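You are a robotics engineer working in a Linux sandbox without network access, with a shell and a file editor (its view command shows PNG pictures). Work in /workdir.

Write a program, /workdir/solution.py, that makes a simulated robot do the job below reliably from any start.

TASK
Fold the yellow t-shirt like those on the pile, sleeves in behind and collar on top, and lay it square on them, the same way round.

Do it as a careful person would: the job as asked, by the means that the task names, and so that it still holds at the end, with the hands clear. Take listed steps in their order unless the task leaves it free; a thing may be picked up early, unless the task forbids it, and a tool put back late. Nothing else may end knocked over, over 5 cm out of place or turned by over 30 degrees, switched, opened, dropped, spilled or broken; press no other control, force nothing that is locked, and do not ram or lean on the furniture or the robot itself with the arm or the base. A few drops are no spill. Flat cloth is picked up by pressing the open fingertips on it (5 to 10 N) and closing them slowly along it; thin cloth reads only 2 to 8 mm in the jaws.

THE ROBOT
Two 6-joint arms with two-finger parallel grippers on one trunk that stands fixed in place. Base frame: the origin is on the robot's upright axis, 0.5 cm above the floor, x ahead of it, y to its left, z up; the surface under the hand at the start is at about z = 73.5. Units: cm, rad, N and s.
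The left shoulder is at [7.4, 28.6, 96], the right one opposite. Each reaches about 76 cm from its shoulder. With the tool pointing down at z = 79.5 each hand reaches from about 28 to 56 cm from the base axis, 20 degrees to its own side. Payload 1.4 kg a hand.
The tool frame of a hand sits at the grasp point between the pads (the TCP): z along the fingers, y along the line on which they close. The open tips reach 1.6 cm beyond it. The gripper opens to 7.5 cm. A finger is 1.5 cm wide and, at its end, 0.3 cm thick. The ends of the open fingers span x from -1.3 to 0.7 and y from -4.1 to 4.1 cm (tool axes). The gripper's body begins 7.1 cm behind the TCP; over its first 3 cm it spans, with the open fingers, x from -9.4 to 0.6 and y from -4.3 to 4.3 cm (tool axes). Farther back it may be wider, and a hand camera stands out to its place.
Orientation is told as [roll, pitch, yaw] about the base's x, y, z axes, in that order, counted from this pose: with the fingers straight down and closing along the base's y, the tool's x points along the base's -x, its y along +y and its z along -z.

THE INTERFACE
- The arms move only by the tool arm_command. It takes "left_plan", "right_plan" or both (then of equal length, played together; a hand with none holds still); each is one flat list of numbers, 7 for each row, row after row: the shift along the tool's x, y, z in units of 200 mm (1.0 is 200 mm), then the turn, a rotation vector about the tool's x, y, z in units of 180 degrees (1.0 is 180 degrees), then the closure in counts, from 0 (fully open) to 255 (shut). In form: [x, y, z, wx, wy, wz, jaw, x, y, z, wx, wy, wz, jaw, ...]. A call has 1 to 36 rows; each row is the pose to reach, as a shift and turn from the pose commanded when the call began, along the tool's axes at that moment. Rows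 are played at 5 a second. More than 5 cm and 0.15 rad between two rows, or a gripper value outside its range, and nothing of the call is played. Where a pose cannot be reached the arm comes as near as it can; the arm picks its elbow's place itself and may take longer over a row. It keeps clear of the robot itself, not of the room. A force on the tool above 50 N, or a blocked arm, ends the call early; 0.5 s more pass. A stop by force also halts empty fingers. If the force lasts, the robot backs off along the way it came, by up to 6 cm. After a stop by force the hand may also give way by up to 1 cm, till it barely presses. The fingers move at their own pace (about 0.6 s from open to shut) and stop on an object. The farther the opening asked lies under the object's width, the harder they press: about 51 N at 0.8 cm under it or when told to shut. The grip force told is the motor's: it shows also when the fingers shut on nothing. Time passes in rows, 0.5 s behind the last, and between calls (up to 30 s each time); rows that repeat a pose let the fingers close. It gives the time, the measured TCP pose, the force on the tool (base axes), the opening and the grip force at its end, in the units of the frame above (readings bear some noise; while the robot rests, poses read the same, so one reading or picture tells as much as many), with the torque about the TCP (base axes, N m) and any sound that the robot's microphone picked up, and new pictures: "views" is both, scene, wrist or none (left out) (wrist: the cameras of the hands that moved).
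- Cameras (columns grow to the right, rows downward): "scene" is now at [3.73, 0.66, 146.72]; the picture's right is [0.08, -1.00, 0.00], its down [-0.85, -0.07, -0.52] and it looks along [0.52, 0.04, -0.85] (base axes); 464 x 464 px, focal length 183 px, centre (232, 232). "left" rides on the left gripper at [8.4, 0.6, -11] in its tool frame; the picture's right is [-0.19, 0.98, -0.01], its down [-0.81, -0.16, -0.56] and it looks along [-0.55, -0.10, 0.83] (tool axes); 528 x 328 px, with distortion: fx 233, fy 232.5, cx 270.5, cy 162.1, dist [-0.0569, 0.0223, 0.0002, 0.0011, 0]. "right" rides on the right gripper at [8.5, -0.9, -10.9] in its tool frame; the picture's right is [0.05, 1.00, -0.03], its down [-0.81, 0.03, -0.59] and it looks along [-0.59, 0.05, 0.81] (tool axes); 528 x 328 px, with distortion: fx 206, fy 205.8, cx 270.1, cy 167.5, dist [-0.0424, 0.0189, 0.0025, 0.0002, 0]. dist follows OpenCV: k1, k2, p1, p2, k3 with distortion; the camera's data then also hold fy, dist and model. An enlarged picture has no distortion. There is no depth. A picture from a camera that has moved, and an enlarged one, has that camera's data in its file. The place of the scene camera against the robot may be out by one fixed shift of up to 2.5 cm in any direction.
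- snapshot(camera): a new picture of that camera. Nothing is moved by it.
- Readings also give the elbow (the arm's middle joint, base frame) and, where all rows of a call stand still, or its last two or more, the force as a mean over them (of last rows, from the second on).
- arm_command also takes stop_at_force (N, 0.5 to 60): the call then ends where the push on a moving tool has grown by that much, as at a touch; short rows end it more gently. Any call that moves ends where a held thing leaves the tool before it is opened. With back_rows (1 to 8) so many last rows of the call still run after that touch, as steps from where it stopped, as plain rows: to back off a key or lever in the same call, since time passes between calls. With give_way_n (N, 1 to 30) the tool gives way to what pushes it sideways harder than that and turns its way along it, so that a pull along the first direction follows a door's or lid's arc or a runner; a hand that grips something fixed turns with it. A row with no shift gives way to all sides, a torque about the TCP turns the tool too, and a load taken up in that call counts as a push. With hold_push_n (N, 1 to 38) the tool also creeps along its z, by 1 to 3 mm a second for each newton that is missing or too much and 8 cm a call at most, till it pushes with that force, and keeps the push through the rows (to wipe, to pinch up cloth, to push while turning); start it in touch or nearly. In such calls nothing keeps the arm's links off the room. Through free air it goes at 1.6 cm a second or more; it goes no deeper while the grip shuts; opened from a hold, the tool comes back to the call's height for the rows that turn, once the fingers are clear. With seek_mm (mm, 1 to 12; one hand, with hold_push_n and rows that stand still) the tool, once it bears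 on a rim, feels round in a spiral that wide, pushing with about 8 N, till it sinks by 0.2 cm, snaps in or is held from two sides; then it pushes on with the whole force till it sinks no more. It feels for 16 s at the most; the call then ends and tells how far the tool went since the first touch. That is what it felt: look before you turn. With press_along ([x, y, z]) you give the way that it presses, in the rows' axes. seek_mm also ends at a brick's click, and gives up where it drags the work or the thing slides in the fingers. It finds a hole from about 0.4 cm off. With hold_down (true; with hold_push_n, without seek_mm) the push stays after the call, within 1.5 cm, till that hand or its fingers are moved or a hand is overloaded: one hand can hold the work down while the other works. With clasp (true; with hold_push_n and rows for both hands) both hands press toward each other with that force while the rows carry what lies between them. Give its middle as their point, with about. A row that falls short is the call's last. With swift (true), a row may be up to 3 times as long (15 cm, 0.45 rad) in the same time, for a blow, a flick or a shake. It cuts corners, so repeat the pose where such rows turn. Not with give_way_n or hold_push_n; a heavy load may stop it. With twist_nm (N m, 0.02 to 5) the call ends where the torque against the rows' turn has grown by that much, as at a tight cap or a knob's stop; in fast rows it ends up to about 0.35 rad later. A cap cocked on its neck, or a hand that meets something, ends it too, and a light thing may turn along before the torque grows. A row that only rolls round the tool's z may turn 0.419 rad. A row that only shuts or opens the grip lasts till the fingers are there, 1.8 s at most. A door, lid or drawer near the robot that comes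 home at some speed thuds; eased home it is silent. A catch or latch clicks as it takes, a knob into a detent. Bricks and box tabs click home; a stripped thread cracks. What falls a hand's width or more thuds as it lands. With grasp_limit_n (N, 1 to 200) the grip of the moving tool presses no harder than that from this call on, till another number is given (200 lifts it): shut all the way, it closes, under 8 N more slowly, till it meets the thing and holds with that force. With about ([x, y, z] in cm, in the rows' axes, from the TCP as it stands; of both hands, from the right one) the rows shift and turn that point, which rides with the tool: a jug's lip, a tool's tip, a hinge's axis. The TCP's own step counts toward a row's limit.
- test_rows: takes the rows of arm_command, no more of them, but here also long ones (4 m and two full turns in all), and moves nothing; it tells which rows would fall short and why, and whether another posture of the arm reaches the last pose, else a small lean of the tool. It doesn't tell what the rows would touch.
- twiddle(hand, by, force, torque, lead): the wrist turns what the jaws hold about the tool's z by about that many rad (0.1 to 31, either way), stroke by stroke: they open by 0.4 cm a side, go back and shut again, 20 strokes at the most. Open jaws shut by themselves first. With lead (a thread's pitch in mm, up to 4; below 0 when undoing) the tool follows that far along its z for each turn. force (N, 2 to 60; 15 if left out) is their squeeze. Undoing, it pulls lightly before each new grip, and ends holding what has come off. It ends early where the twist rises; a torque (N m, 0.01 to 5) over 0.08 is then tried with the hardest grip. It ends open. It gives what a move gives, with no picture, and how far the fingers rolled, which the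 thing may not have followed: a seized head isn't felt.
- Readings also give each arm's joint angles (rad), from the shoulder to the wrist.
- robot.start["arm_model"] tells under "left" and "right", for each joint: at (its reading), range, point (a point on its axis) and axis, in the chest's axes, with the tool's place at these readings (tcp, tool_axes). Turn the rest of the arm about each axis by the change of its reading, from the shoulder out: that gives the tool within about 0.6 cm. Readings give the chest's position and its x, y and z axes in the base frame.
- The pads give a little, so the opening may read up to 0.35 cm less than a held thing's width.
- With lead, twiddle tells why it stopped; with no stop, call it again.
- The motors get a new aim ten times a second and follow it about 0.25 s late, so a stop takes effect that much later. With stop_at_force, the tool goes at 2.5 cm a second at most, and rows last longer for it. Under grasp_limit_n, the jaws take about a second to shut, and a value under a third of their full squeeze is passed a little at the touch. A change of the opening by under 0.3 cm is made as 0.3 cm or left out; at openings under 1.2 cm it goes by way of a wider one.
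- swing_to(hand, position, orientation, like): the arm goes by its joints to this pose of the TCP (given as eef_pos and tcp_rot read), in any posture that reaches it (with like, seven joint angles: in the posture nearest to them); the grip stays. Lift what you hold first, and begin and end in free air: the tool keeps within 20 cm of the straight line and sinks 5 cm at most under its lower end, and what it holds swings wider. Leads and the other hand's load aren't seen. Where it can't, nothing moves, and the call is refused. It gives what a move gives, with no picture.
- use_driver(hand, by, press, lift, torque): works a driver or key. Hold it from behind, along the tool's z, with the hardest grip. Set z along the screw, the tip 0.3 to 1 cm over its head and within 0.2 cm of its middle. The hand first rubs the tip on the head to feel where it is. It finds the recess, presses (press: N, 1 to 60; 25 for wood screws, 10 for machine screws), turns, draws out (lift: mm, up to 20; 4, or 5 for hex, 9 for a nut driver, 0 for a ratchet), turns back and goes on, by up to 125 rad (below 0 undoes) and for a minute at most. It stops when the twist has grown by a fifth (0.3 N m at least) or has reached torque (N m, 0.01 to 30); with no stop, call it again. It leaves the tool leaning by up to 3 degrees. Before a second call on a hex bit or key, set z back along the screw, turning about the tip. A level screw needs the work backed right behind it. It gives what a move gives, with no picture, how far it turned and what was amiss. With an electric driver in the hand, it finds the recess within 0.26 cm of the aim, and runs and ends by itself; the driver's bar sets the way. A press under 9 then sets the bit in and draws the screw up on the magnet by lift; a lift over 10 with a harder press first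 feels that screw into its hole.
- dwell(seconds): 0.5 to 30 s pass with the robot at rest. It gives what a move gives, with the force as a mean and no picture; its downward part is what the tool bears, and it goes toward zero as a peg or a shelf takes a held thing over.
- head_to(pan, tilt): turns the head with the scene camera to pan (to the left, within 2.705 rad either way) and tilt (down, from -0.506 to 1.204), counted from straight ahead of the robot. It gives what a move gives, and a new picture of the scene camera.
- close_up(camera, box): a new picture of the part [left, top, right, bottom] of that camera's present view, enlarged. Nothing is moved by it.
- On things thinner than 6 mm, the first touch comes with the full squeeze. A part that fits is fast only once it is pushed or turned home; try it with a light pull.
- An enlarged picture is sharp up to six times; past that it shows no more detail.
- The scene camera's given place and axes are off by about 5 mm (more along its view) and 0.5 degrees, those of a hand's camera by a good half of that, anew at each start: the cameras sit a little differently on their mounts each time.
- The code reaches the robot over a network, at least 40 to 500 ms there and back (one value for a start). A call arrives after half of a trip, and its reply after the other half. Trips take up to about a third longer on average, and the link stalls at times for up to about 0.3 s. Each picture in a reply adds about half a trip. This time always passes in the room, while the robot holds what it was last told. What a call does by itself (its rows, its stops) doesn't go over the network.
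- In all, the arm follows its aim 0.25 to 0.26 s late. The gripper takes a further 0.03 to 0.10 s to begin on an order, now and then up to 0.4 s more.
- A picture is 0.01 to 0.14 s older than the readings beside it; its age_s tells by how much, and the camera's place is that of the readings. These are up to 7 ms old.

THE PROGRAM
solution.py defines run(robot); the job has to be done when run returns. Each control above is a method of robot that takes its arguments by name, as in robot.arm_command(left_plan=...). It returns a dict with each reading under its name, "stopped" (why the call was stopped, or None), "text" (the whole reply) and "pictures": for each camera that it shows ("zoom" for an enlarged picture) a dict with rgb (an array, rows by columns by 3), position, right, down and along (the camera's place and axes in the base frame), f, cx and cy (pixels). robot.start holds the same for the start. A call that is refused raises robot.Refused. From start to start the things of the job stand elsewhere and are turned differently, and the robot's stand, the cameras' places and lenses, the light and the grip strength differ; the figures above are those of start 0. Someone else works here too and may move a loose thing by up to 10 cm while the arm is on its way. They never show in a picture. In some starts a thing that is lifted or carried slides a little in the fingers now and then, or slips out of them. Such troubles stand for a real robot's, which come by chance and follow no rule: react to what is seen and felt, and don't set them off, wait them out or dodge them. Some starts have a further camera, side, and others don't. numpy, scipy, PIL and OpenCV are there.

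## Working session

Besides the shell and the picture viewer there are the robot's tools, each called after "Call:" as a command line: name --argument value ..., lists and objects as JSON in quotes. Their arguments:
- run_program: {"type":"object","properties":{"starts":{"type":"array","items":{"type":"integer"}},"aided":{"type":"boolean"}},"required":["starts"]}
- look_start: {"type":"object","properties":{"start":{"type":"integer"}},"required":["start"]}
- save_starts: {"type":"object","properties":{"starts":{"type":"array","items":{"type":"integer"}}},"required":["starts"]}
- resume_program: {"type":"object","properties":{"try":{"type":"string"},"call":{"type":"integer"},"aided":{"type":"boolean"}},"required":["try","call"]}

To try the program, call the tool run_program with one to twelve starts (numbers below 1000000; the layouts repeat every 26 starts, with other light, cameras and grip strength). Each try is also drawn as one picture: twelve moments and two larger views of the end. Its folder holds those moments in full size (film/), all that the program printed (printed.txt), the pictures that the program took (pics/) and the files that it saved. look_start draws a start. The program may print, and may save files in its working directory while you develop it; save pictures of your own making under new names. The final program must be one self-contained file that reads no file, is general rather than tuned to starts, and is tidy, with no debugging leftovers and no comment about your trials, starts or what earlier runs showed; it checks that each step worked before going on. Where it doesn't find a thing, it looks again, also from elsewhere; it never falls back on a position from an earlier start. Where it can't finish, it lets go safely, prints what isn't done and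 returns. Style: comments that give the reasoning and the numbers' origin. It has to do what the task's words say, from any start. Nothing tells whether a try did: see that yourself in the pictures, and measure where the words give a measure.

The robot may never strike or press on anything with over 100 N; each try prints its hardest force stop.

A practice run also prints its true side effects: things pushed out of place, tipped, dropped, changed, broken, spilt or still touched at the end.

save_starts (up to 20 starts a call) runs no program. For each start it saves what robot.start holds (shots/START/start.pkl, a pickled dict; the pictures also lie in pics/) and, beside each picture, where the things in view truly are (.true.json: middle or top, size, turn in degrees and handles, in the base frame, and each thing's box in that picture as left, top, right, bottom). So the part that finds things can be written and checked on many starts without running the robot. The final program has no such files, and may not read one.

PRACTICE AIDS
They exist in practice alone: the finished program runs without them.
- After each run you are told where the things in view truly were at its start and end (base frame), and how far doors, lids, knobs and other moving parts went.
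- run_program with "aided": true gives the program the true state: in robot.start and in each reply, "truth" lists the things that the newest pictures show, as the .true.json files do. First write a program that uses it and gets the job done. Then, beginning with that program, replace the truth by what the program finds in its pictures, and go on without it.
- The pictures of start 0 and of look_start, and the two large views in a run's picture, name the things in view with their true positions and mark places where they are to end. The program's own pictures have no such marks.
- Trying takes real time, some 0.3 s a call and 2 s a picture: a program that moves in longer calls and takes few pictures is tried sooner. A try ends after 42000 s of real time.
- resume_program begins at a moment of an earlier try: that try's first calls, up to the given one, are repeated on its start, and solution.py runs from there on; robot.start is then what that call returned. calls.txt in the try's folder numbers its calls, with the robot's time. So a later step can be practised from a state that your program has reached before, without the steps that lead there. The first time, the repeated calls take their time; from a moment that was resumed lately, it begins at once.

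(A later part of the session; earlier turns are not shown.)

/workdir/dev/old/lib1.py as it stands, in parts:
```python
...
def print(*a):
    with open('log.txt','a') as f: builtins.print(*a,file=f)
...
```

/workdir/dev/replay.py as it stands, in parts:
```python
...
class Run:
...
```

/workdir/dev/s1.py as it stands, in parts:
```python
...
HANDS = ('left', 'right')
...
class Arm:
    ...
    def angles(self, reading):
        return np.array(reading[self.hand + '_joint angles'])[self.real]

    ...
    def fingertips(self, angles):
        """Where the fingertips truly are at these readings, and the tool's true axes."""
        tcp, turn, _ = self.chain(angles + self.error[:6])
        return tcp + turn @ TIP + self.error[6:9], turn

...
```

View /workdir/dev/v.png

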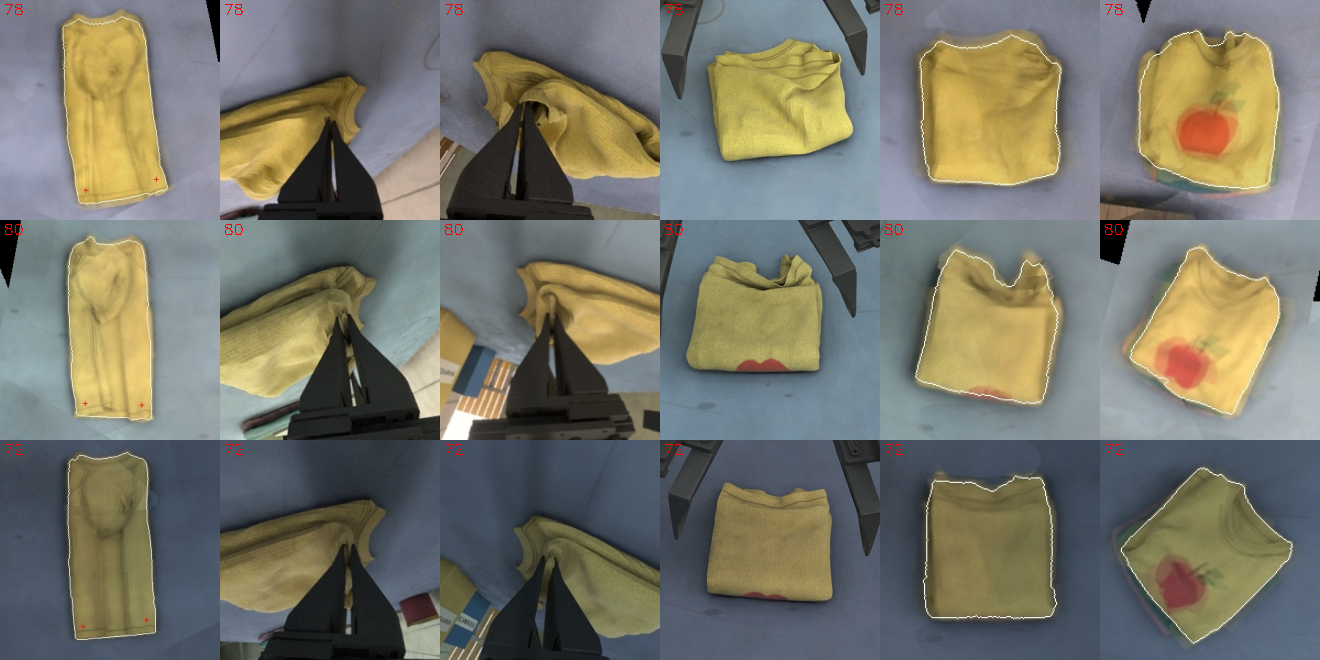

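```bash
cd /workdir/dev && cat > hemg.py <<'E'
from replay import *
import sys
for run in sys.argv[1].split(','):
  o=[]
  for d in sorted(glob.glob(f'/workdir/runs/{run}_start*'),key=lambda d:(int(d.split('start')[-1]),d)):
    r=Run(d.split('/')[-1]); x=[x for x in r.rec if x['tag']==sys.argv[2]+'/pinch'][0]; dn=r.rec[x['n']-2]
    o.append(d.split('start')[-1].rjust(3)+':'+''.join(' %2d z%+.1f F%2.0f/%2.0f'%(100*x[h+'_opening'],r.arm[h].fingertips(r.arm[h].angles(x))[0][2]-r.table,dn[h+'_ft_force'][2],x[h+'_ft_force'][2]) for h in HANDS))
  for i in range(0,len(o),3): print(' |'.join(o[i:i+3]))
E
python hemg.py 032,033,035 fold_in_half; grep -h SHIRT ../runs/035_start78/log.txt ../runs/033_start0/log.txt | sed -E 's/([0-9]\.[0-9])[0-9]+/\1/g; s/  +/ /g; s/array//g'
```

```text
 52: 27 z+1.1 F16/ 6 27 z-0.2 F 4/11 | 56: 24 z+0.9 F12/10 54 z+1.1 F16/11 | 59: 31 z+0.7 F11/11 41 z+1.1 F13/10
 60: 47 z+0.5 F10/10 53 z+1.1 F14/ 8 | 61: 51 z+1.2 F14/10 26 z+0.5 F12/11 | 62: 57 z+0.6 F10/10 45 z+0.9 F11/12
 65: 20 z+0.4 F10/12 64 z+1.4 F17/ 9 | 68: 53 z+0.9 F13/10 48 z+0.9 F12/10 | 69: 47 z+1.1 F16/ 8 36 z+0.7 F10/ 8
 70: 61 z+0.4 F12/11 64 z+1.4 F17/11 | 71: 47 z+1.4 F16/10 46 z+1.0 F13/10 | 76: 24 z+0.8 F12/11 40 z+0.7 F11/ 9
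  0: 56 z+1.1 F11/ 8 60 z+0.7 F12/10 |  3: 42 z+0.8 F10/ 9 49 z+1.4 F18/12 |  8: 48 z+0.7 F13/ 9 55 z+0.6 F11/13
  9: 20 z+0.6 F11/11 55 z+0.6 F11/11 | 11: 55 z+1.3 F14/ 9 44 z+1.3 F15/ 8 | 15: 56 z+1.4 F16/10 44 z+0.7 F10/12
 52: 61 z+1.4 F18/ 8 61 z+0.6 F10/ 9 | 59: 36 z+0.7 F12/11 43 z+1.1 F14/10 | 60: 43 z+0.8 F11/ 8 62 z+1.2 F14/10
 61: 45 z+1.2 F14/ 8 22 z+0.4 F10/11 | 69: 41 z+1.1 F16/ 9 37 z+0.9 F10/ 8 | 76: 20 z+0.8 F13/11 40 z+0.8 F11/10
 59: 50 z+0.7 F13/12 46 z+1.1 F14/10 | 72: 44 z+0.9 F16/11 61 z+1.0 F13/10 | 73: 55 z+0.9 F11/10 56 z+1.7 F24/10
 74: 33 z+1.6 F22/ 9 36 z+0.7 F 9/10 | 75: 31 z+1.2 F13/10 44 z+0.6 F12/11 | 77: 45 z+1.2 F15/10 45 z+0.9 F10/10
 78: 26 z+1.1 F18/ 8 15 z-0.5 F 2/ 9 | 79: 26 z+1.1 F13/ 8 54 z+1.0 F19/10 | 80: 52 z+1.5 F20/10 57 z+0.4 F11/10
 83: 67 z+1.0 F16/12 53 z+1.0 F16/11 | 84: 56 z+1.0 F11/10 51 z+0.9 F 9/10 | 85: 22 z+0.6 F13/11 46 z+1.1 F14/ 9
SHIRT [26.7 -3.1 74.2] -2.3 39.2 [0.3 0.3 0.3 0.4 0.3 0.3 0.3 0.4 0.3 0.3 0.3 0.3 0.4 0.9 0.3 0.3 0.5 0.2] [([ 0.6, 0.7, -0.5, 1.3, 0.7, -3.1]), ([ 0.3, -0.7, -4. , 15.3, -2.9, 0.3])]
SHIRT [26.3 -2.8 73.8] -3.0 39.8 [0.3 0.3 0.3 0.5 0.3 0.3 0.3 0.4 0.3 0.3 0.3 0.4 0.3 0.3 0.3 0.4 0.4 0.3] [([ 1.5, 0.7, 0.5, 0.4, 1. , -3. ]), ([ 1.3, -0.6, -2.3, 13. , -2.5, 2. ])]
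```

```bash
cd /workdir/dev && wc -l s1.py s2.py s3.py && cat s3.py
```

```text
  260 s1.py
  254 s2.py
  437 s3.py
  951 total
# ---------------------------------------------------------------- handling cloth

class Handler(Hands):
    """Looks at cloth, slides it, pinches it and folds it.  A spot is a point with the tool's axes for it."""

    table = 73.5  # as stated; calibration finds the true height

    def above(self, x, y, height):
        return np.array([x, y, self.table + height])

    def aside(self, hand):
        self.go({hand: (self.above(32, 34 * SIDE[hand], 24), tool(-.6 * SIDE[hand], .2), OPEN)})

    def survey(self, middle, height):
        """The plan of the shirt near a point, from the sides and from the front."""
        for _ in range(3):
            x, y = np.clip(middle[:2], (36, -10), (54, 10))  # where both arms have room
            views = []
            for back, out, yaw, tilt in ((0, 20, -1.57, 0), (min(12, x - 28), 13, -.3, .1)):
                self.go({hand: (self.above(x - back, y + out * side, 22.5), tool(yaw * side, tilt), OPEN)
                         for hand, side in SIDE.items()})
                views += [self.look(hand) for hand in HANDS]
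            plan = Plan(views, self.above(*middle[:2], height), 36)
            if plan.area > 150 and np.linalg.norm(plan.inside.mean(0) - plan.middle) < 9:
                return plan
            middle = plan.inside.mean(0) if plan.area > 50 else np.array([44, 0]) - .5 * (middle[:2] - np.array([44, 0]))
        raise Failed('the shirt is not to be seen')

    def circle(self, middle, height, garment):
        """The plan of a folded garment, from three sides with the right hand."""
        middle, arm, views = self.above(*middle[:2], height), self.arm['right'], []
        for yaw in arm.bearing(middle) + np.array([1.6, 0, -1.6]) * np.copysign(1, arm.twist(*arm.wish[:2])):
            self.go({'right': (Frame(middle, yaw).at(-5.5, 0, 19), tool(yaw, -.15), OPEN)})
            views.append(self.look('right'))
        return Plan(views, middle, 22, garment)

    def check_unmoved(self, plan, hands, radius=10):
        for hand in hands:
            view = self.look(hand); log('  change', plan.change(view, self.where(hand)[0], radius))  #dbg
            if plan.change(self.look(hand), self.where(hand)[0], radius) > 15:
                raise Again(f'the {plan.garment} has moved')

    def set_down(self, plan, spots, opening):
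        """Press the open fingertips on each hand's spot; returns the spots at the height felt."""
        self.go({hand: (point + UP * 7, turn, opening) for hand, (point, turn) in spots.items()})
        self.move({hand: [(point + UP * 3, turn, opening)] for hand, (point, turn) in spots.items()}, 1.8)
        self.check_unmoved(plan, spots)
        # Friction leaves the joints some millimetres short of their aim, as the readings show.
        spots = {hand: (point + (point - self.where(hand)[0]) * [.6, .6, 0], turn) for hand, (point, turn) in spots.items()}
        self.move({hand: [(*spot, opening), (*spot, opening, 6)] for hand, spot in spots.items()}, 1)
        return {hand: (np.r_[point[:2], self.where(hand)[0][2]], turn) for hand, (point, turn) in spots.items()}

    def pinch(self, plan, spots, outward, opening, least=.12, thickness=0.):
        """Gather cloth until the jaws read at least `least`.

        One finger holds the cloth down on the spot while the other comes in from `outward`, so the garment is not
        dragged; with no such direction both close on the spot.
        """
        # The outer finger is set lower, to reach the table while the other stands on the cloth.
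        spots = {hand: (point, rot(np.cross(UP, outward) * thickness / opening) @ turn) for hand, (point, turn) in spots.items()}
        for attempt in range(3):
            down = self.set_down(plan, {hand: (point + outward * opening / 2, turn) for hand, (point, turn) in spots.items()}, opening)
            gaps = (*np.arange(opening, 1.2, -.6), 0)
            self.move({hand: [(point + outward * (gap - opening) / 2, turn, gap, 8 + attempt) for gap in gaps]
                       for hand, (point, turn) in down.items()})
            spots = {hand: (point - outward * .4, turn) for hand, (point, turn) in spots.items()
                     if self.gap(hand) < (least if attempt < 2 else HELD)}
            if not spots:
                return
            log('RETRY', {h: int(100 * self.gap(h)) for h in spots})  #dbg
            self.move({hand: [(down[hand][0] + UP * z, down[hand][1], opening) for z in (.3, 4)] for hand in spots}, 1)
            opening = min(opening + .9, OPEN)
        raise Again('the fingers do not catch the cloth')

    def haul(self, ways, pace=2.):
        """Move with cloth in the jaws."""
        self.move(ways, pace)
        if any(self.gap(hand) < HELD for hand in ways):
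            raise Again('the cloth slipped out of the fingers')

    def let_go(self):
        """Bring down what the hands hold, open them and lift them clear, each toward its own side."""
        for arm in self.arm.values():
            arm.resume(self.reading)
        holding = {hand: arm.wish[:2] for hand, arm in self.arm.items() if HELD < self.gap(hand) < 1.5}
        self.move({hand: [(np.minimum(tip, self.above(*tip[:2], 7)), turn, 0)] for hand, (tip, turn) in holding.items()}, 2)
        low = {hand: arm.wish[:2] for hand, arm in self.arm.items() if arm.wish[0][2] < self.table + 12}
        self.move({hand: [(tip + [0, out * SIDE[hand], z], turn, max(self.gap(hand), 4)) for out, z in ((0, 1), (0, 4), (3, 10))]
                   for hand, (tip, turn) in low.items()}, 2)

    def slide(self, plan, start, goal, holds, force):
        """Slide what lies in one frame to another under the open fingertips.

        holds: hand -> (its place in the frame, the tool's yaw half way, its tilt at first and at last).
        """
        swing = wrap(goal.yaw - start.yaw)
        parts = np.linspace(0, 1, 17)
        ways = {hand: [(start.toward(goal, part).at(*place), tool(yaw + swing * (part - .5), np.interp(part, (0, 1), tilts)))
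                       for part in parts] for hand, (place, yaw, *tilts) in holds.items()}
        down = self.set_down(plan, {hand: way[0] for hand, way in ways.items()}, OPEN)
        self.move({hand: [(np.r_[point[:2], down[hand][0][2]], turn, OPEN, force) for point, turn in way]
                   for hand, way in ways.items()}, 2.5)
        self.move({hand: [(way[-1][0] + [0, out * SIDE[hand], z], way[-1][1], OPEN) for out, z in ((0, 3), (3, 9))]
                   for hand, way in ways.items()})

    def pat(self, spots, openings, force, lift=4):
        """Press on each hand's spots in turn, opening the fingers there; this cloth keeps a crease that is pressed in."""
        first, last = openings
        self.go({hand: (row[0][0] + UP * 7, row[0][1], first) for hand, row in spots.items()})
        pats = ((lift, first, 0), (0, first, 0), (0, first, force / 3), (0, first, force), *((0, gap, force) for gap in np.arange(last, first - .1, -1.2)[::-1]), (lift, last, 0))
        self.move({hand: [(point + UP * z, turn, gap, press) for point, turn in row for z, gap, press in pats]
                   + [(row[-1][0] + UP * 8, row[-1][1], last)] for hand, row in spots.items()}, 1.7)

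    def fold_over(self, spots, ends, heights, dip=0.):
        """Carry the pinched edge over in an arc, let it go, and stroke what the jaws had gathered flat."""
        arcs, strokes = {}, {}
        for hand, (point, turn) in spots.items():
            span = ends[hand] - point
            ahead = span * [1, 1, 0] / np.linalg.norm(span[:2])
            arcs[hand] = [(point + span * (1 - np.cos(a)) / 2 + UP * heights[hand] * np.sin(a),
                           rot(np.cross(ahead, UP) * .1 * a) @ turn, 0) for a in np.linspace(0, np.pi, 11)[1:]]
            strokes[hand] = [(ends[hand] + ahead * far + UP * z, arcs[hand][-1][1], 2.5) for far, z in ((.5, .3 - dip), (5, .5 - dip), (5, 8))]
        try:
            self.haul(arcs)
        except Again:
            # Past the top of the arc the cloth falls the right way by itself; before it, what is still held goes back.
            done = min(np.argmin([np.linalg.norm(pose[0] - self.where(hand)[0]) for pose in arc]) for hand, arc in arcs.items())
            self.move({hand: arc[done:] if done > 5 else arc[done::-1] for hand, arc in arcs.items()}, 2)
            if done <= 5:
                raise
        for hand in spots: keep(self, 'over_' + hand, self.look(hand).rgb)  #dbg
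        self.move(strokes, 2)


# ---------------------------------------------------------------- the job

class Job(Handler):
    """The steps of the job.  Each begins with the latest plan of the shirt and ends with a new one."""

    def work(self):
        """Take the steps in turn; where one goes wrong, let go, look again and repeat it."""
        on_table = [self.turn_over, self.fold_second_side, self.crease_sides, self.fold_in_half, self.crease_fold, self.lay_on_pile]
        self.undone = [self.calibrate, self.find_pile, *on_table, self.smooth, self.check_result]
        troubles = 0
        while self.undone:
            try:
                if troubles:
                    self.let_go()
                    if self.undone[0] in on_table:
                        self.plan = self.survey(self.plan.inside.mean(0), self.plan.middle[2] - self.table)
                self.undone[0]()
                self.undone, troubles = self.undone[1:], 0
            except Again as trouble:
                log('AGAIN', self.undone[0].__name__, trouble)  #dbg
                troubles += 1
                if troubles > 3:
                    raise
                print(f'Looking again: {trouble}')

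    def calibrate(self):
        """Find the flat shirt, the table's height and the arms' errors."""
        # x, y to the hand's own side, height, yaw, tilt, roll: all round the shirt, so that every joint turns.
        tour = [(33, 20, 20, -.8, .2, 0), (42, 17, 20, -1.57, 0, 0), (54, 12, 17, -2, .1, 0),
                (48, -5, 14, -1.4, 0, 0), (44, -14, 15, .8, 0, 0), (32, -8, 13, .5, .2, 0),
                (31, 2, 22, 0, .3, 0), (44, 4, 18, 0, 0, 0), (34, 14, 14, 0, .1, -.4)]
        views = []
        for hand, other in (HANDS, HANDS[::-1]):
            self.aside(other)
            side = SIDE[hand]
            for x, y, height, yaw, tilt, roll in tour:
                self.move({hand: [(self.above(x, y * side, height), tool(yaw * side, tilt, roll * side), OPEN)]})
                views.append(self.look(hand))
        views = [view for view in views if len(view.outline()) > 30]
        if len(views) < 12:
            raise Again('the shirt is not to be seen')
        errors, shirt, self.cut, misses = adjust(views, self.table)
        log('SHIRT', shirt.origin, np.degrees(shirt.yaw), self.cut.length, misses, [np.degrees(e[:6]) for e in errors])  #dbg
        if np.percentile(misses, 80) > 1.5:  # pixels; a shirt that lay still fits within half of one
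            raise Again('the pictures of the shirt do not agree')
        self.table = shirt.origin[2] - .3
        for hand, error in zip(HANDS, errors):
            self.arm[hand].correct(error)
        self.plan = Plan(views, shirt.at(self.cut.length / 2), 36)

    def find_pile(self, near=None):
        """Find the pile's place, size and way round, to the right of the shirt."""
        self.aside('left')
        for shift in (0, 0, 7, -4):
            if near is None:
                views = []
                for x, y, yaw in ((36 + shift, -28, -1.3), (30 + shift, -42, -.5)):
                    self.go({'right': (self.above(x, y, 26), tool(yaw, .2), OPEN)})
                    views.append(self.look('right'))
                plan = Plan(views, self.above(40, -40, PILE_RIM), 35, 'pile', .4)
                if plan.area < 60:
                    continue
                near = plan.inside.mean(0)
            plan, near = self.circle(near, PILE_RIM, 'pile'), None
            if plan.area < 150:
                continue
            block = min((Block(plan, yaw) for yaw in (0, .8)), key=lambda block: np.ptp(block.points[:, :2], axis=0).prod())
            scores, near = collar_scores(plan, block), block.frame.origin
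            draw(self, 'pile', plan); log('PILE', near, np.degrees(block.frame.yaw), block.length, block.width, scores * 1000)  #dbg
            if np.linalg.norm(near - plan.middle) < 4 and scores.max() > 1.5 * np.sort(scores)[-2]:
                self.pile_plan, self.pile = plan, Block(plan, wrap(block.frame.yaw + scores.argmax() * np.pi / 2))
                self.fold = self.pile.width / 2 + .4  # the side folds' distance from the middle; a plan trims round rims
                return
        raise Failed('the pile and its collar are not to be made out')

    def turn_sideways(self):
        """Slide the shirt round, collar to the left: only then can both hands take the same side of it."""
        goal = Frame(self.above(46, 2, .3), np.radians(80))
        for _ in range(3):
            if self.plan.area < .85 * self.cut.area:  # with one side folded in it covers 0.7 of its cut
                raise Failed('the shirt no longer lies flat')
            self.shirt = self.cut.place(self.plan.edge(), np.arange(0, 2 * np.pi, np.pi / 4))
            middle = Frame(self.shirt.at(self.cut.length / 2), self.shirt.yaw)
            if middle.near(goal, 5, .35):
                return
            self.slide(self.plan, middle, goal, {'left': ((10, 10), -.3, .3, .1), 'right': ((-12, -6), .4, 0, .2)}, 5)
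            self.plan = self.survey(goal.origin, .4)
        raise Failed('the shirt does not slide round')

    def turn_over(self):
        """Lift the shirt by the near side's fold line, so that this side drops behind, and lay it face down."""
        self.turn_sideways()
        shirt, line = self.shirt, self.fold + 1.5  # the ridge in the jaws later falls inward by its height
        stations = {'left': self.cut.length - 4.8, 'right': 2.5}
        spots = {hand: (shirt.at(u, line), inward(hand, shirt.yaw - np.pi / 2, .2)) for hand, u in stations.items()}
        draw(self, 'turned', self.plan, [s[0] for s in spots.values()]); mark(self, 'turned')  #dbg
        self.pinch(self.plan, spots, 0 * UP, 5, least=.28)  # front and back together; the front alone reads 0.2
        lay = Frame(self.above(60, -17, 0), np.pi / 2)

        def way(*points, gap=0):
            return {hand: [(lay.at(u, back, z), rot(lay.u * -lean) @ inward(hand, 0, .2), gap) for back, z, lean in points]
                    for hand, u in stations.items()}

        # It touches down close to the robot and is drawn out a little farther than it hangs, which lays it taut.
        hang = line + self.cut.half[:, 1].max() - 3.3
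        self.haul({hand: [(point + UP * 3, turn, 0)] for hand, (point, turn) in spots.items()})
        self.haul(way((22, 15, .2), (24, 26, .45), (28, hang + 4, .6), (37, hang + 4, .6)), 3)
        self.robot.dwell(seconds=1)  # for the swing to die down
        self.haul(way((34, hang, .6), (29, .89 * hang, .55), (21, .72 * hang, .5), (13, 15, .4), (6, 7, .35),
                      (2.5, 3, .35), (0, 1.3, .35)), 2.2)
        self.move(way((0, 1.7, .4), (-1, 4, .4), (-1, 10, .4), gap=3.3), 2.2)
        self.plan = self.survey(lay.at(self.cut.length / 2, 16), .4)
        self.shirt = Frame(lay.at(0, line, .3), lay.yaw)
        length, width, _ = np.ptp(self.shirt.local(self.plan.inside), axis=0)
        if max(abs(length - self.cut.length), abs(width - hang)) > 7:  # a sleeve left out would add 13
            raise Failed('the shirt did not come to lie flat with its side tucked under')

    def fold_second_side(self):
        """Fold the near side over onto the back, by its cuff and its hem corner."""
        # Count from the first fold, the far edge, and from the hem.
        local = self.shirt.local(self.plan.inside)
        hem, places = np.percentile(local[:, 0], 1), np.linspace(3, self.cut.length - 8, 9)
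        slope, across = np.polyfit(places, [reach(local, 1, -1, hem + u) for u in places], 1)
        frame = Frame(self.shirt.at(hem, across), self.shirt.yaw + slope)
        local = frame.local(self.plan.inside)
        out = local @ [.3, 1, 0]
        cuff, corner = local[out > out.max() - 1.5].mean(0), reach(local, 1, 1, 3) - 2.8
        grips = {'left': (cuff[0] - .5, cuff[1] - 2.5), 'right': (reach(local, 0, -1, corner) + 2.1, corner)}
        # The new fold narrows the strip toward the hem, whose corners else show beside the shoulders in the end.
        line = np.poly1d([.07, self.pile.width - 1.15])
        grips = {hand: (u, v) for hand, (u, v) in grips.items() if v > line(u)}
        spots = {hand: (frame.at(*grip), inward(hand, frame.yaw - np.pi / 2, .2)) for hand, grip in grips.items()}
        draw(self, 'laid', self.plan, [s[0] for s in spots.values()] + [frame.at(u, v) for u in (0, 18, 36) for v in (0, line(u))]); mark(self, 'laid')  #dbg
        self.pinch(self.plan, spots, frame.v, 4.2)
        # The grips go to their mirror images in the fold, short by what its rounding takes up and the stroke adds;
        # the cuff also a little up, which leaves the shoulder its corner.
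        extra = {'left': (1, 3, 1.6), 'right': (0, 1.8, 1.6)}
        ends = {hand: frame.at(*np.add((u, 2 * line(u) - v, frame.local(self.where(hand)[0])[2]), extra[hand]))
                for hand, (u, v) in grips.items()}
        self.fold_over(spots, ends, {hand: .55 * max(v - line(u), 3) for hand, (u, v) in grips.items()})
        self.plan = self.survey(frame.at(self.cut.length / 2, self.fold), .5)
        draw(self, 'strip', self.plan); mark(self, 'strip')  #dbg
        local = frame.local(self.plan.inside); log('EDGES', np.array([reach(local, 1, s, u) for s in (-1, 1) for u in (3, 18, 34)]))  #dbg
        strip = Block(self.plan, frame.yaw)
        if np.ptp(strip.points[:, 1]) > 2 * self.fold + 4.5:
            raise Again('the side does not stay folded')
        self.shirt = strip.frame

    def crease_sides(self):
        """Press both side folds flat, so that they stay shut when the shirt is lifted."""
        strip = Block(self.plan, self.plan.long_way(self.shirt.yaw))
        spots = {hand: [] for hand in HANDS}
        for edge in (1, -1):
            for far in (8.6, 12.4)[::edge]:
                for hand, side in SIDE.items():
                    point = strip.frame.at(far * side, reach(strip.points, 1, edge, far * side) - edge * 1.4)
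                    spots[hand].append((point, tool(strip.frame.yaw - np.pi / 2, .15 - .15 * edge)))
        self.pat(spots, (OPEN, OPEN), 8)
        self.plan = self.survey(strip.frame.origin, .5)
        draw(self, 'creased', self.plan); mark(self, 'creased'); log('WIDTH', strip.width, Block(self.plan, strip.frame.yaw).width)  #dbg

    def turn_lengthwise(self):
        """Slide the strip round, hem toward the robot, so that the hands can take a corner each."""
        goal = Frame(self.above(45.8, 0, .5), -.05)
        for _ in range(3):
            self.shirt = Block(self.plan, self.plan.long_way(self.shirt.yaw)).frame
            if self.shirt.near(goal, 2.5, .2):
                return
            # The cloth trails the fingers a little, and rucks ahead of them at the thin hem, which is therefore
            # held on its leading side.  The hands end in line, so each leans out to its own side.
            self.slide(self.plan, self.shirt, Frame(goal.at(-.8), goal.yaw - .05),
                       {'left': ((10, 4.5, .5), -.3, .2, .45), 'right': ((-11.5, 1, .3), -.05, .3, -.4)}, 4)
            self.shirt = goal
            self.plan = self.survey(goal.origin, .5)
        raise Failed('the folded strip does not slide round')

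    def fold_in_half(self):
        """Fold the hem up onto the back of the collar, which shuts the sleeves in."""
        self.turn_lengthwise()
        strip = Block(self.plan, self.shirt.yaw)
        frame, spots, ends = strip.frame, {}, {}
        neck = reach(strip.points, 0, 1, 0)
        hem, shoulders = ([reach(strip.points, 1, side, u) for side in (1, -1)] for u in (3 - strip.length / 2, neck - 5))
        half = max(np.ptp(hem) / 2 - 2, 5.4)  # any closer and the grippers would touch
        for hand, side in SIDE.items():
            v = np.mean(hem) + side * half
            spots[hand] = frame.at(reach(strip.points, 0, -1, v - side * .5) + 2.8, v), inward(hand, frame.yaw, .5)
            # Short of the neck by what the jaws hold and the stroke adds; spread, to keep the hem taut.
            ends[hand] = frame.at(neck - 4 + side * .3, np.mean(shoulders) + side * (half + .7), 3)
        draw(self, 'strip2', self.plan, [s[0] for s in spots.values()]); mark(self, 'strip2')  #dbg
        self.pinch(self.plan, spots, -frame.u, 4.5, thickness=.4)
        self.fold_over(spots, ends, dict.fromkeys(HANDS, 8), 1.5)
        self.plan = self.survey(frame.at(8), 1)
        peek(self, 'bundlez', frame.at(10), 16); draw(self, 'bundle', self.plan); mark(self, 'bundle')  #dbg
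        if Block(self.plan, frame.yaw).length > .8 * strip.length:
            raise Again('the hem did not come over')

    def bundle(self):
        """The folded shirt on the table, if it is about the size of those on the pile."""
        bundle = Block(self.plan, self.shirt.yaw)
        if max(abs(bundle.length - self.pile.length), abs(bundle.width - self.pile.width)) > 5:
            raise Failed(f'the folded shirt measures {bundle.length:.0f} by {bundle.width:.0f} cm, unlike those on the pile')
        return bundle

    def crease_fold(self):
        """Press the cross fold flat, so that the jaws later take all its layers."""
        bundle = self.bundle()
        self.aside('left')
        self.pat({'right': [(bundle.frame.at(1.8 - bundle.length / 2, v), tool(bundle.frame.yaw)) for v in (3.2, 0, -3.2)]},
                 (OPEN, OPEN), 6)
        self.plan = self.survey(bundle.frame.origin, 1)

    def lay_on_pile(self):
        """Take the bundle by the middle of its fold, turn it round as it hangs and lay it down from the collar on.

        Only the right hand reaches the pile, and a bundle that is dragged onto it would ruck the top shirt.
        """
        self.find_pile(self.pile.frame.origin)
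        bundle, arm = self.bundle(), self.arm['right']
        log('BUNDLE', bundle.length, bundle.width, np.degrees(bundle.frame.yaw))  #dbg
        grip = reach(bundle.points, 0, -1, 0) + 6.6  # deep enough to catch the sleeves, which else swing out
        hang = bundle.points[:, 0].max() - grip
        # Of the two ways to hold the tool, the one that keeps the wrist nearer its middle at both ends.
        quarter = min((np.pi / 2, -np.pi / 2), key=lambda quarter: max(abs(frame.yaw + sign * quarter - arm.bearing(frame.at(grip)))
                                                                       for frame, sign in ((bundle.frame, 1), (self.pile.frame, -1))))
        here = Frame(bundle.frame.at(grip, .3 * quarter), bundle.frame.yaw)
        there = Frame(self.pile.frame.at(grip - .3), self.pile.frame.yaw)
        self.pinch(self.plan, {'right': (here.origin, tool(here.yaw + quarter))}, -here.u, OPEN, least=.25, thickness=.6)
        log('GRIP', here.local(self.where('right')[0]), int(100 * self.gap('right')), quarter, there.yaw)  #dbg
        held = rot([0, .1, 0]) @ here.axes.T @ self.where('right')[1]
        swing = there.yaw - here.yaw - 2 * quarter
        across = [(here.at(3, 0, hang + 5) * (1 - part) + there.at(hang + 4, 0, hang + 4) * part,
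                   rot(UP * swing * part) @ here.axes @ held, 0) for part in np.linspace(0, 1, 7)]

        def lay(frame, turn):
            def pose(back, z, gap=0):
                return frame.at(back, 0, z), rot(frame.v * np.interp(back, (2, hang), (-.6, 0))) @ turn, gap

            # The collar lands just beyond its place and the hand goes round it in a quarter circle.
            arc = [(hang + 4, hang - .5)] + [(hang * (1 - np.sin(a)), 2 + (hang - 3) * np.cos(a)) for a in np.linspace(0, 1.3, 7)]
            back, z = arc[-1]
            leave = (back - .5, z, 3), (-3, z + .5, 4), (-4.5, z + 2, 4), (-4.5, 11, 4)
            try:
                self.move({'right': [pose(*point) for point in arc]}, 1.5)
                self.move({'right': [pose(*point) for point in leave]}, 2)
            except Again:  # it is down by now, and the next look tells how it lies
                self.let_go()

        self.haul({'right': [(here.at(back, 0, z), here.axes @ held, 0) for back, z in ((0, 3), (3, .6 * hang))] + across[:1]})
        self.haul({'right': across[1:]}, 2.5)
        self.robot.dwell(seconds=.5)
        try:
            self.check_unmoved(self.pile_plan, ['right'], 30)
        except Again:
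            self.haul({'right': across[::-1]}, 2.5)
            lay(Frame(here.at(-hang, 0, -2), here.yaw), across[0][1])
            raise
        lay(there, across[-1][1])

    def on_pile(self):
        """The plan of the shirt on the pile."""
        plan = self.circle(self.pile.frame.origin, PILE_RIM + 1.5, 'shirt')
        if plan.area < 150:
            raise Again('the shirt is not on the pile')
        return plan

    def smooth(self):
        """Press out what the jaws and the hanging left in the top of the shirt."""
        plan = self.on_pile()
        draw(self, 'unpatted', plan); mark(self, 'unpatted')  #dbg
        frame = Block(plan, self.pile.frame.yaw).frame
        turn = min((tool(frame.yaw), tool(frame.yaw + np.pi)), key=lambda turn: abs(self.arm['right'].twist(frame.origin, turn)))
        self.pat({'right': [(frame.at(u, v, -.5), turn) for u, v in ((4, 0), (-1, 0), (-6, 0), (-6.5, 2.7), (-2, 2.7), (-2, -2.7), (-6.5, -2.7))]}, (5, OPEN), 3, 7)

    def check_result(self):
        """Measure the shirt on the pile against the limits for a neat fold."""
        plan = self.on_pile()
        bundle = Block(plan, self.pile.frame.yaw)
        g = self.pile.frame; draw(self, 'placed', plan, [g.at(a * self.pile.length / 2, b * self.pile.width / 2) for a in (-1, 0, 1) for b in (-1, 0, 1)]); mark(self, 'placed')  #dbg
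        size = np.array([bundle.length, bundle.width])
        excess = np.abs(size - [self.pile.length, self.pile.width])
        edges = np.abs(self.pile.frame.local(bundle.frame.origin)[:2]) + excess / 2
        sticking = np.abs(bundle.points[:, :2]).max(0) - size / 2
        print(f'The shirt lies on the pile: size within {excess.max():.1f} cm, edges within {edges.max():.1f} cm, '
              f'nothing sticking out by over {sticking.max():.1f} cm.')
        if max(*excess, *edges) > 2.5 or sticking.max() > 1.5:
            raise Failed('it does not lie there neatly')
        if collar_scores(plan, bundle).argmax() != 0:
            raise Failed('its collar does not show where the pile has its own')


def run(robot):
    job = Job(robot)
    try:
        job.work()
    except (Failed, robot.Refused, ValueError, IndexError) as trouble:  # the last two: a picture too empty to measure
        print(f'Not done: {", ".join(step.__name__.replace("_", " ") for step in job.undone)} ({trouble}).')
    try:
        job.let_go()
        for hand in HANDS:
            job.aside(hand)
    except (Failed, robot.Refused) as trouble:
        print(f'The hands are not clear of the work ({trouble}).')
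```

```bash
cd /workdir/dev && cat s1.py
```

```text
"""Fold the yellow t-shirt like those on the pile and lay it on them.

Lengths are in cm, angles in rad, forces in N.  Places on the shirt are (u, v):
u from the hem toward the collar, v to the left of that direction.
"""
import re

import cv2
import numpy as np
from scipy import ndimage
from scipy.optimize import least_squares

HANDS = ('left', 'right')
SIDE = {'left': 1, 'right': -1}
UP = np.array([0., 0., 1.])
TIP = np.array([-.3, 0., 1.6])  # the middle between the fingertips, in the tool's axes
OPEN = 7.5
HELD = .05  # empty jaws read 0, one layer of the shirt 0.1, a ridge of it 0.2
PILE_RIM = 3.  # the height at which the upper of two folded shirts is widest


class Failed(Exception):
    """A step did not work and could not be made good."""


class Again(Failed):
    """A step did not work, but may after a new look."""


# ---------------------------------------------------------------- geometry

def rot(vector):
    return cv2.Rodrigues(np.asarray(vector, float))[0]


def rotvec(matrix):
    return cv2.Rodrigues(matrix)[0].ravel()


def wrap(angle):
    return (angle + np.pi) % (2 * np.pi) - np.pi


def tool(yaw, tilt=0., roll=0.):
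    """The tool's axes; a positive tilt leans the fingertips toward the yaw's direction."""
    return rot([0, 0, yaw]) @ rot([0, -tilt, 0]) @ rot([roll, 0, 0]) @ np.diag([-1., 1., -1.])


def inward(hand, ahead, tilt):
    """Jaws that close along `ahead`, the wrist leaning out to its own side and so clear of the other hand."""
    return tool(ahead - SIDE[hand] * np.pi / 2, tilt)


def off_body(tip, turn, opening):
    """This pose, shifted and leant away from the robot as far as it takes to stay off the plate that its arms stand on."""
    def from_plate(points):  # it reaches to x = 16 and y = 44 either way, and there is room to lean in above z = 93
        x, y, z = np.transpose(points)
        return np.array([np.maximum(x + np.maximum(z - 93, 0) - 16, 0), y - np.clip(y, -44, 44), 0 * z])

    tip = np.maximum(tip, (16.5, -np.inf, -np.inf))
    room = np.linalg.norm(from_plate(tip))
    away = from_plate(tip) / room
    tip = tip + away * max(2.5 + opening / 2 - room, 0)
    # The ends of the gripper's rail and the back of its camera, from the fingertips.
    corners = np.array([(x, y, -10) for x in (-9, 1) for y in (-7, 7)] + [(11, y, -12.6) for y in (-2.5, 2.5)])
    for lean in np.arange(0, 1, .02):
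        leant = rot(np.cross(UP, away) * lean) @ turn
        if np.linalg.norm(from_plate(tip + corners @ leant.T), axis=0).min() > 1.5:
            break
    return tip, leant


def read_pose(reading, hand):
    roll, pitch, yaw = reading[hand + '_tcp_rot']
    return np.array(reading[hand + '_eef_pos'], float), tool(yaw, -pitch, roll)


def steps(was, then, pace, turn_pace):
    """Even steps from one (place, axes, numbers...) of each hand to the next."""
    turns = {hand: rotvec(was[hand][1].T @ then[hand][1]) for hand in was}
    count = 1 + int(max(max(np.linalg.norm(then[hand][0] - was[hand][0]) / pace, np.linalg.norm(turns[hand]) / turn_pace)
                        for hand in was))
    for t in np.arange(1, count + 1) / count:
        yield {hand: tuple(a @ rot(turns[hand] * t) if np.ndim(a) == 2 else a + (b - a) * t
                           for a, b in zip(was[hand], then[hand])) for hand in was}


class Frame:
    """A level frame: its origin, and the direction of its u axis."""

    def __init__(self, origin, yaw):
        self.origin, self.yaw = np.array(origin, float), yaw
        self.axes = rot(UP * yaw)
        self.u, self.v = self.axes[:, 0], self.axes[:, 1]

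    def at(self, u, v=0., z=0.):
        return self.origin + self.axes @ [u, v, z]

    def local(self, points):
        return (points - self.origin) @ self.axes

    def toward(self, other, part):
        return Frame(self.origin + part * (other.origin - self.origin), self.yaw + part * wrap(other.yaw - self.yaw))

    def near(self, other, distance, angle):
        return np.linalg.norm((other.origin - self.origin)[:2]) < distance and abs(wrap(other.yaw - self.yaw)) < angle


# ---------------------------------------------------------------- the arms

class Arm:
    """One arm's kinematics, with what calibration finds wrong in its readings."""

    STIFFNESS = 100. * np.array([80, 80, 80, 20, 10, 10])  # N cm/rad: a push's force over the joints' lag
    # Kept off the joints' stops; the elbow farther, as a straight arm cannot press or give way.
    MARGIN = np.array([.05, .05, .42, .06, .05, .06])

    def __init__(self, start, hand):
        model = start['arm_model'][hand]
        self.hand = hand
        self.real = [i for i, (low, high) in enumerate(model['range']) if high > low]
        self.home, self.range, points, axes = (np.array(model[key], float)[self.real]
                                               for key in ('at', 'range', 'point', 'axis'))
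        chest, turn = np.array(start['chest position']), np.array(start['chest axes'])
        self.points = points @ turn + chest
        self.axes = axes @ turn / np.linalg.norm(axes, axis=1)[:, None]
        self.tcp = np.array(model['tcp']) @ turn + chest
        self.tool_axes = rot(rotvec((np.array(model['tool_axes']) @ turn).T @ tool(0))) @ tool(0)
        self.error = np.zeros(15)  # the joints' zeros (6), the base's shift (3), the camera's shift and turn (6)
        self.margin = self.MARGIN + [0, 0, 0, .2, 0, 0]  # wider while the wrist's zero is unknown
        self.rest(start, start[hand + '_opening'])

    def correct(self, error):
        self.error, self.margin = error, self.MARGIN
        self.wish = (*self.fingertips(self.guess), *self.wish[2:])

    def rest(self, reading, opening):
        """At the start and after a stop, the commanded pose is the measured one."""
        self.aim = (*read_pose(reading, self.hand), opening)  # the last command, from which the rows count
        self.resume(reading)

    def resume(self, reading):
        """Plan on from where the arm stands."""
        self.guess = self.angles(reading)
        self.wish = (*self.fingertips(self.guess), self.aim[2], 0.)  # what the last command was to bring about

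    def angles(self, reading):
        return np.array(reading[self.hand + '_joint angles'])[self.real]

    def bearing(self, point):
        x, y, _ = point - self.points[0]
        return np.arctan2(y, x)

    def twist(self, point, turn):
        """About how far the wrist is rolled from the middle of its range in this pose."""
        return wrap(np.arctan2(-turn[0, 1], turn[1, 1]) - self.bearing(point))

    def chain(self, angles):
        """The TCP, the tool's axes and the Jacobian at the fingertips."""
        turn, shift, points, axes = np.eye(3), np.zeros(3), [], []
        for point, axis, angle in zip(self.points, self.axes, angles - self.home):
            points.append(turn @ point + shift)
            axes.append(turn @ axis)
            turn = turn @ rot(axis * angle)
            shift = points[-1] - turn @ point
        tcp, turn, axes = turn @ self.tcp + shift, turn @ self.tool_axes, np.array(axes)
        return tcp, turn, np.hstack([np.cross(axes, tcp + turn @ TIP - points), axes]).T

    def fingertips(self, angles):
        """Where the fingertips truly are at these readings, and the tool's true axes."""
        tcp, turn, _ = self.chain(angles + self.error[:6])
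        return tcp + turn @ TIP + self.error[6:9], turn

    def solve(self, tip, turn, press=0.):
        """Joint readings that put the fingertips at `tip`, leaning the tool only as far as reach demands."""
        zero = self.error[:6]
        low = self.range[:, 0] - np.minimum(zero, 0) + self.margin  # the stops bind readings and true angles alike
        high = self.range[:, 1] - np.maximum(zero, 0) - self.margin
        weight = np.diag([1, 1, 1, 3, 3, 3])  # a lean of 1 rad weighs as much as a miss of 3 cm

        def miss(angles):
            at, now = self.fingertips(angles)
            return weight @ np.r_[at - tip, rotvec(now @ turn.T)]

        fit = least_squares(miss, np.clip(self.guess, low + .01, high - .01), lambda angles: weight @ self.chain(angles + zero)[2],
                            bounds=(low, high), xtol=1e-4, ftol=1e-3, gtol=1e-3, max_nfev=60)
        if np.linalg.norm(fit.fun[:3]) > 1.5:
            raise Failed(f'the {self.hand} hand cannot reach {np.round(tip)}')
        self.guess = fit.x
        return fit.x - press * fit.jac[2] / self.STIFFNESS  # soft joints press by being aimed past the touch

    def aim_for(self, wish):
        tip, turn, opening, press = self.wish = wish
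        return (*self.chain(self.solve(*off_body(tip, turn, opening), press))[:2], opening)


class Hands:
    """Moves the fingertips in true (calibrated) coordinates."""

    def __init__(self, robot):
        self.robot = robot
        self.reading = dict(robot.start)
        self.arm = {hand: Arm(robot.start, hand) for hand in HANDS}

    def where(self, hand):
        return self.arm[hand].fingertips(self.arm[hand].angles(self.reading))

    def gap(self, hand):
        return self.reading[hand + '_opening']

    def move(self, ways, pace=4.5):
        """Follow, for each hand, equally many (tip, axes, opening[, press]), at `pace` cm a row at the most."""
        aims = []
        for stage in zip(*ways.values()):
            was = {hand: self.arm[hand].wish for hand in ways}
            for wishes in steps(was, {hand: (*wish, 0.)[:4] for hand, wish in zip(ways, stage)}, pace, .135):
                aims.append({hand: self.arm[hand].aim_for(wishes[hand]) for hand in ways})
        shortfalls = 0
        while aims:
            rows = [{hand: self.arm[hand].aim for hand in ways}]
            for aim in aims:
                rows += steps(rows[-1], aim, 4.95, .148)  # the limits of a row
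            played = rows[1:37]
            reply = self.play(played)
            short = re.search(r'out of reach.*?row (\d+)', reply['text'])  # such a row is the call's last
            if short:
                played, shortfalls = played[:int(short[1])], shortfalls + 1
            if reply['stopped'] or shortfalls > 6:
                for hand in ways:
                    self.arm[hand].rest(reply, played[0][hand][2])
                raise Again(f'a move ended early: {reply["stopped"] or "out of reach"}')
            for hand, aim in played[-1].items():
                self.arm[hand].aim = aim
            aims = rows[1 + len(played):]

    def go(self, poses):
        """Travel through free air, turning each wrist the way that stays inside its range."""
        ways = {}
        for hand, pose in poses.items():
            arm = self.arm[hand]
            twists = [arm.twist(*end[:2]) for end in (arm.wish, pose)]
            middle = (arm.wish[0] + pose[0]) / 2
            turn = arm.wish[1] @ rot(rotvec(arm.wish[1].T @ pose[1]) / 2)
            ways[hand] = [(middle, turn if np.ptp(twists) < 2 else tool(arm.bearing(middle) + np.mean(twists), .1), pose[2]), pose]
        self.move(ways)

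    def play(self, rows):
        plans = {}
        for hand in rows[0]:
            origin, axes, _ = self.arm[hand].aim
            plans[hand + '_plan'] = [float(x) for tcp, turn, opening in (row[hand] for row in rows) for x in (
                *(tcp - origin) @ axes / 20, *rotvec(axes.T @ turn) / np.pi, np.clip(255 * (1 - opening / OPEN), 0, 255))]
        reply = self.robot.arm_command(**plans)
        self.reading.update(reply)
        return reply

    def look(self, hand):
        return View(self.robot.snapshot(camera=hand)['pictures'][hand], self.reading, self.arm[hand])
```

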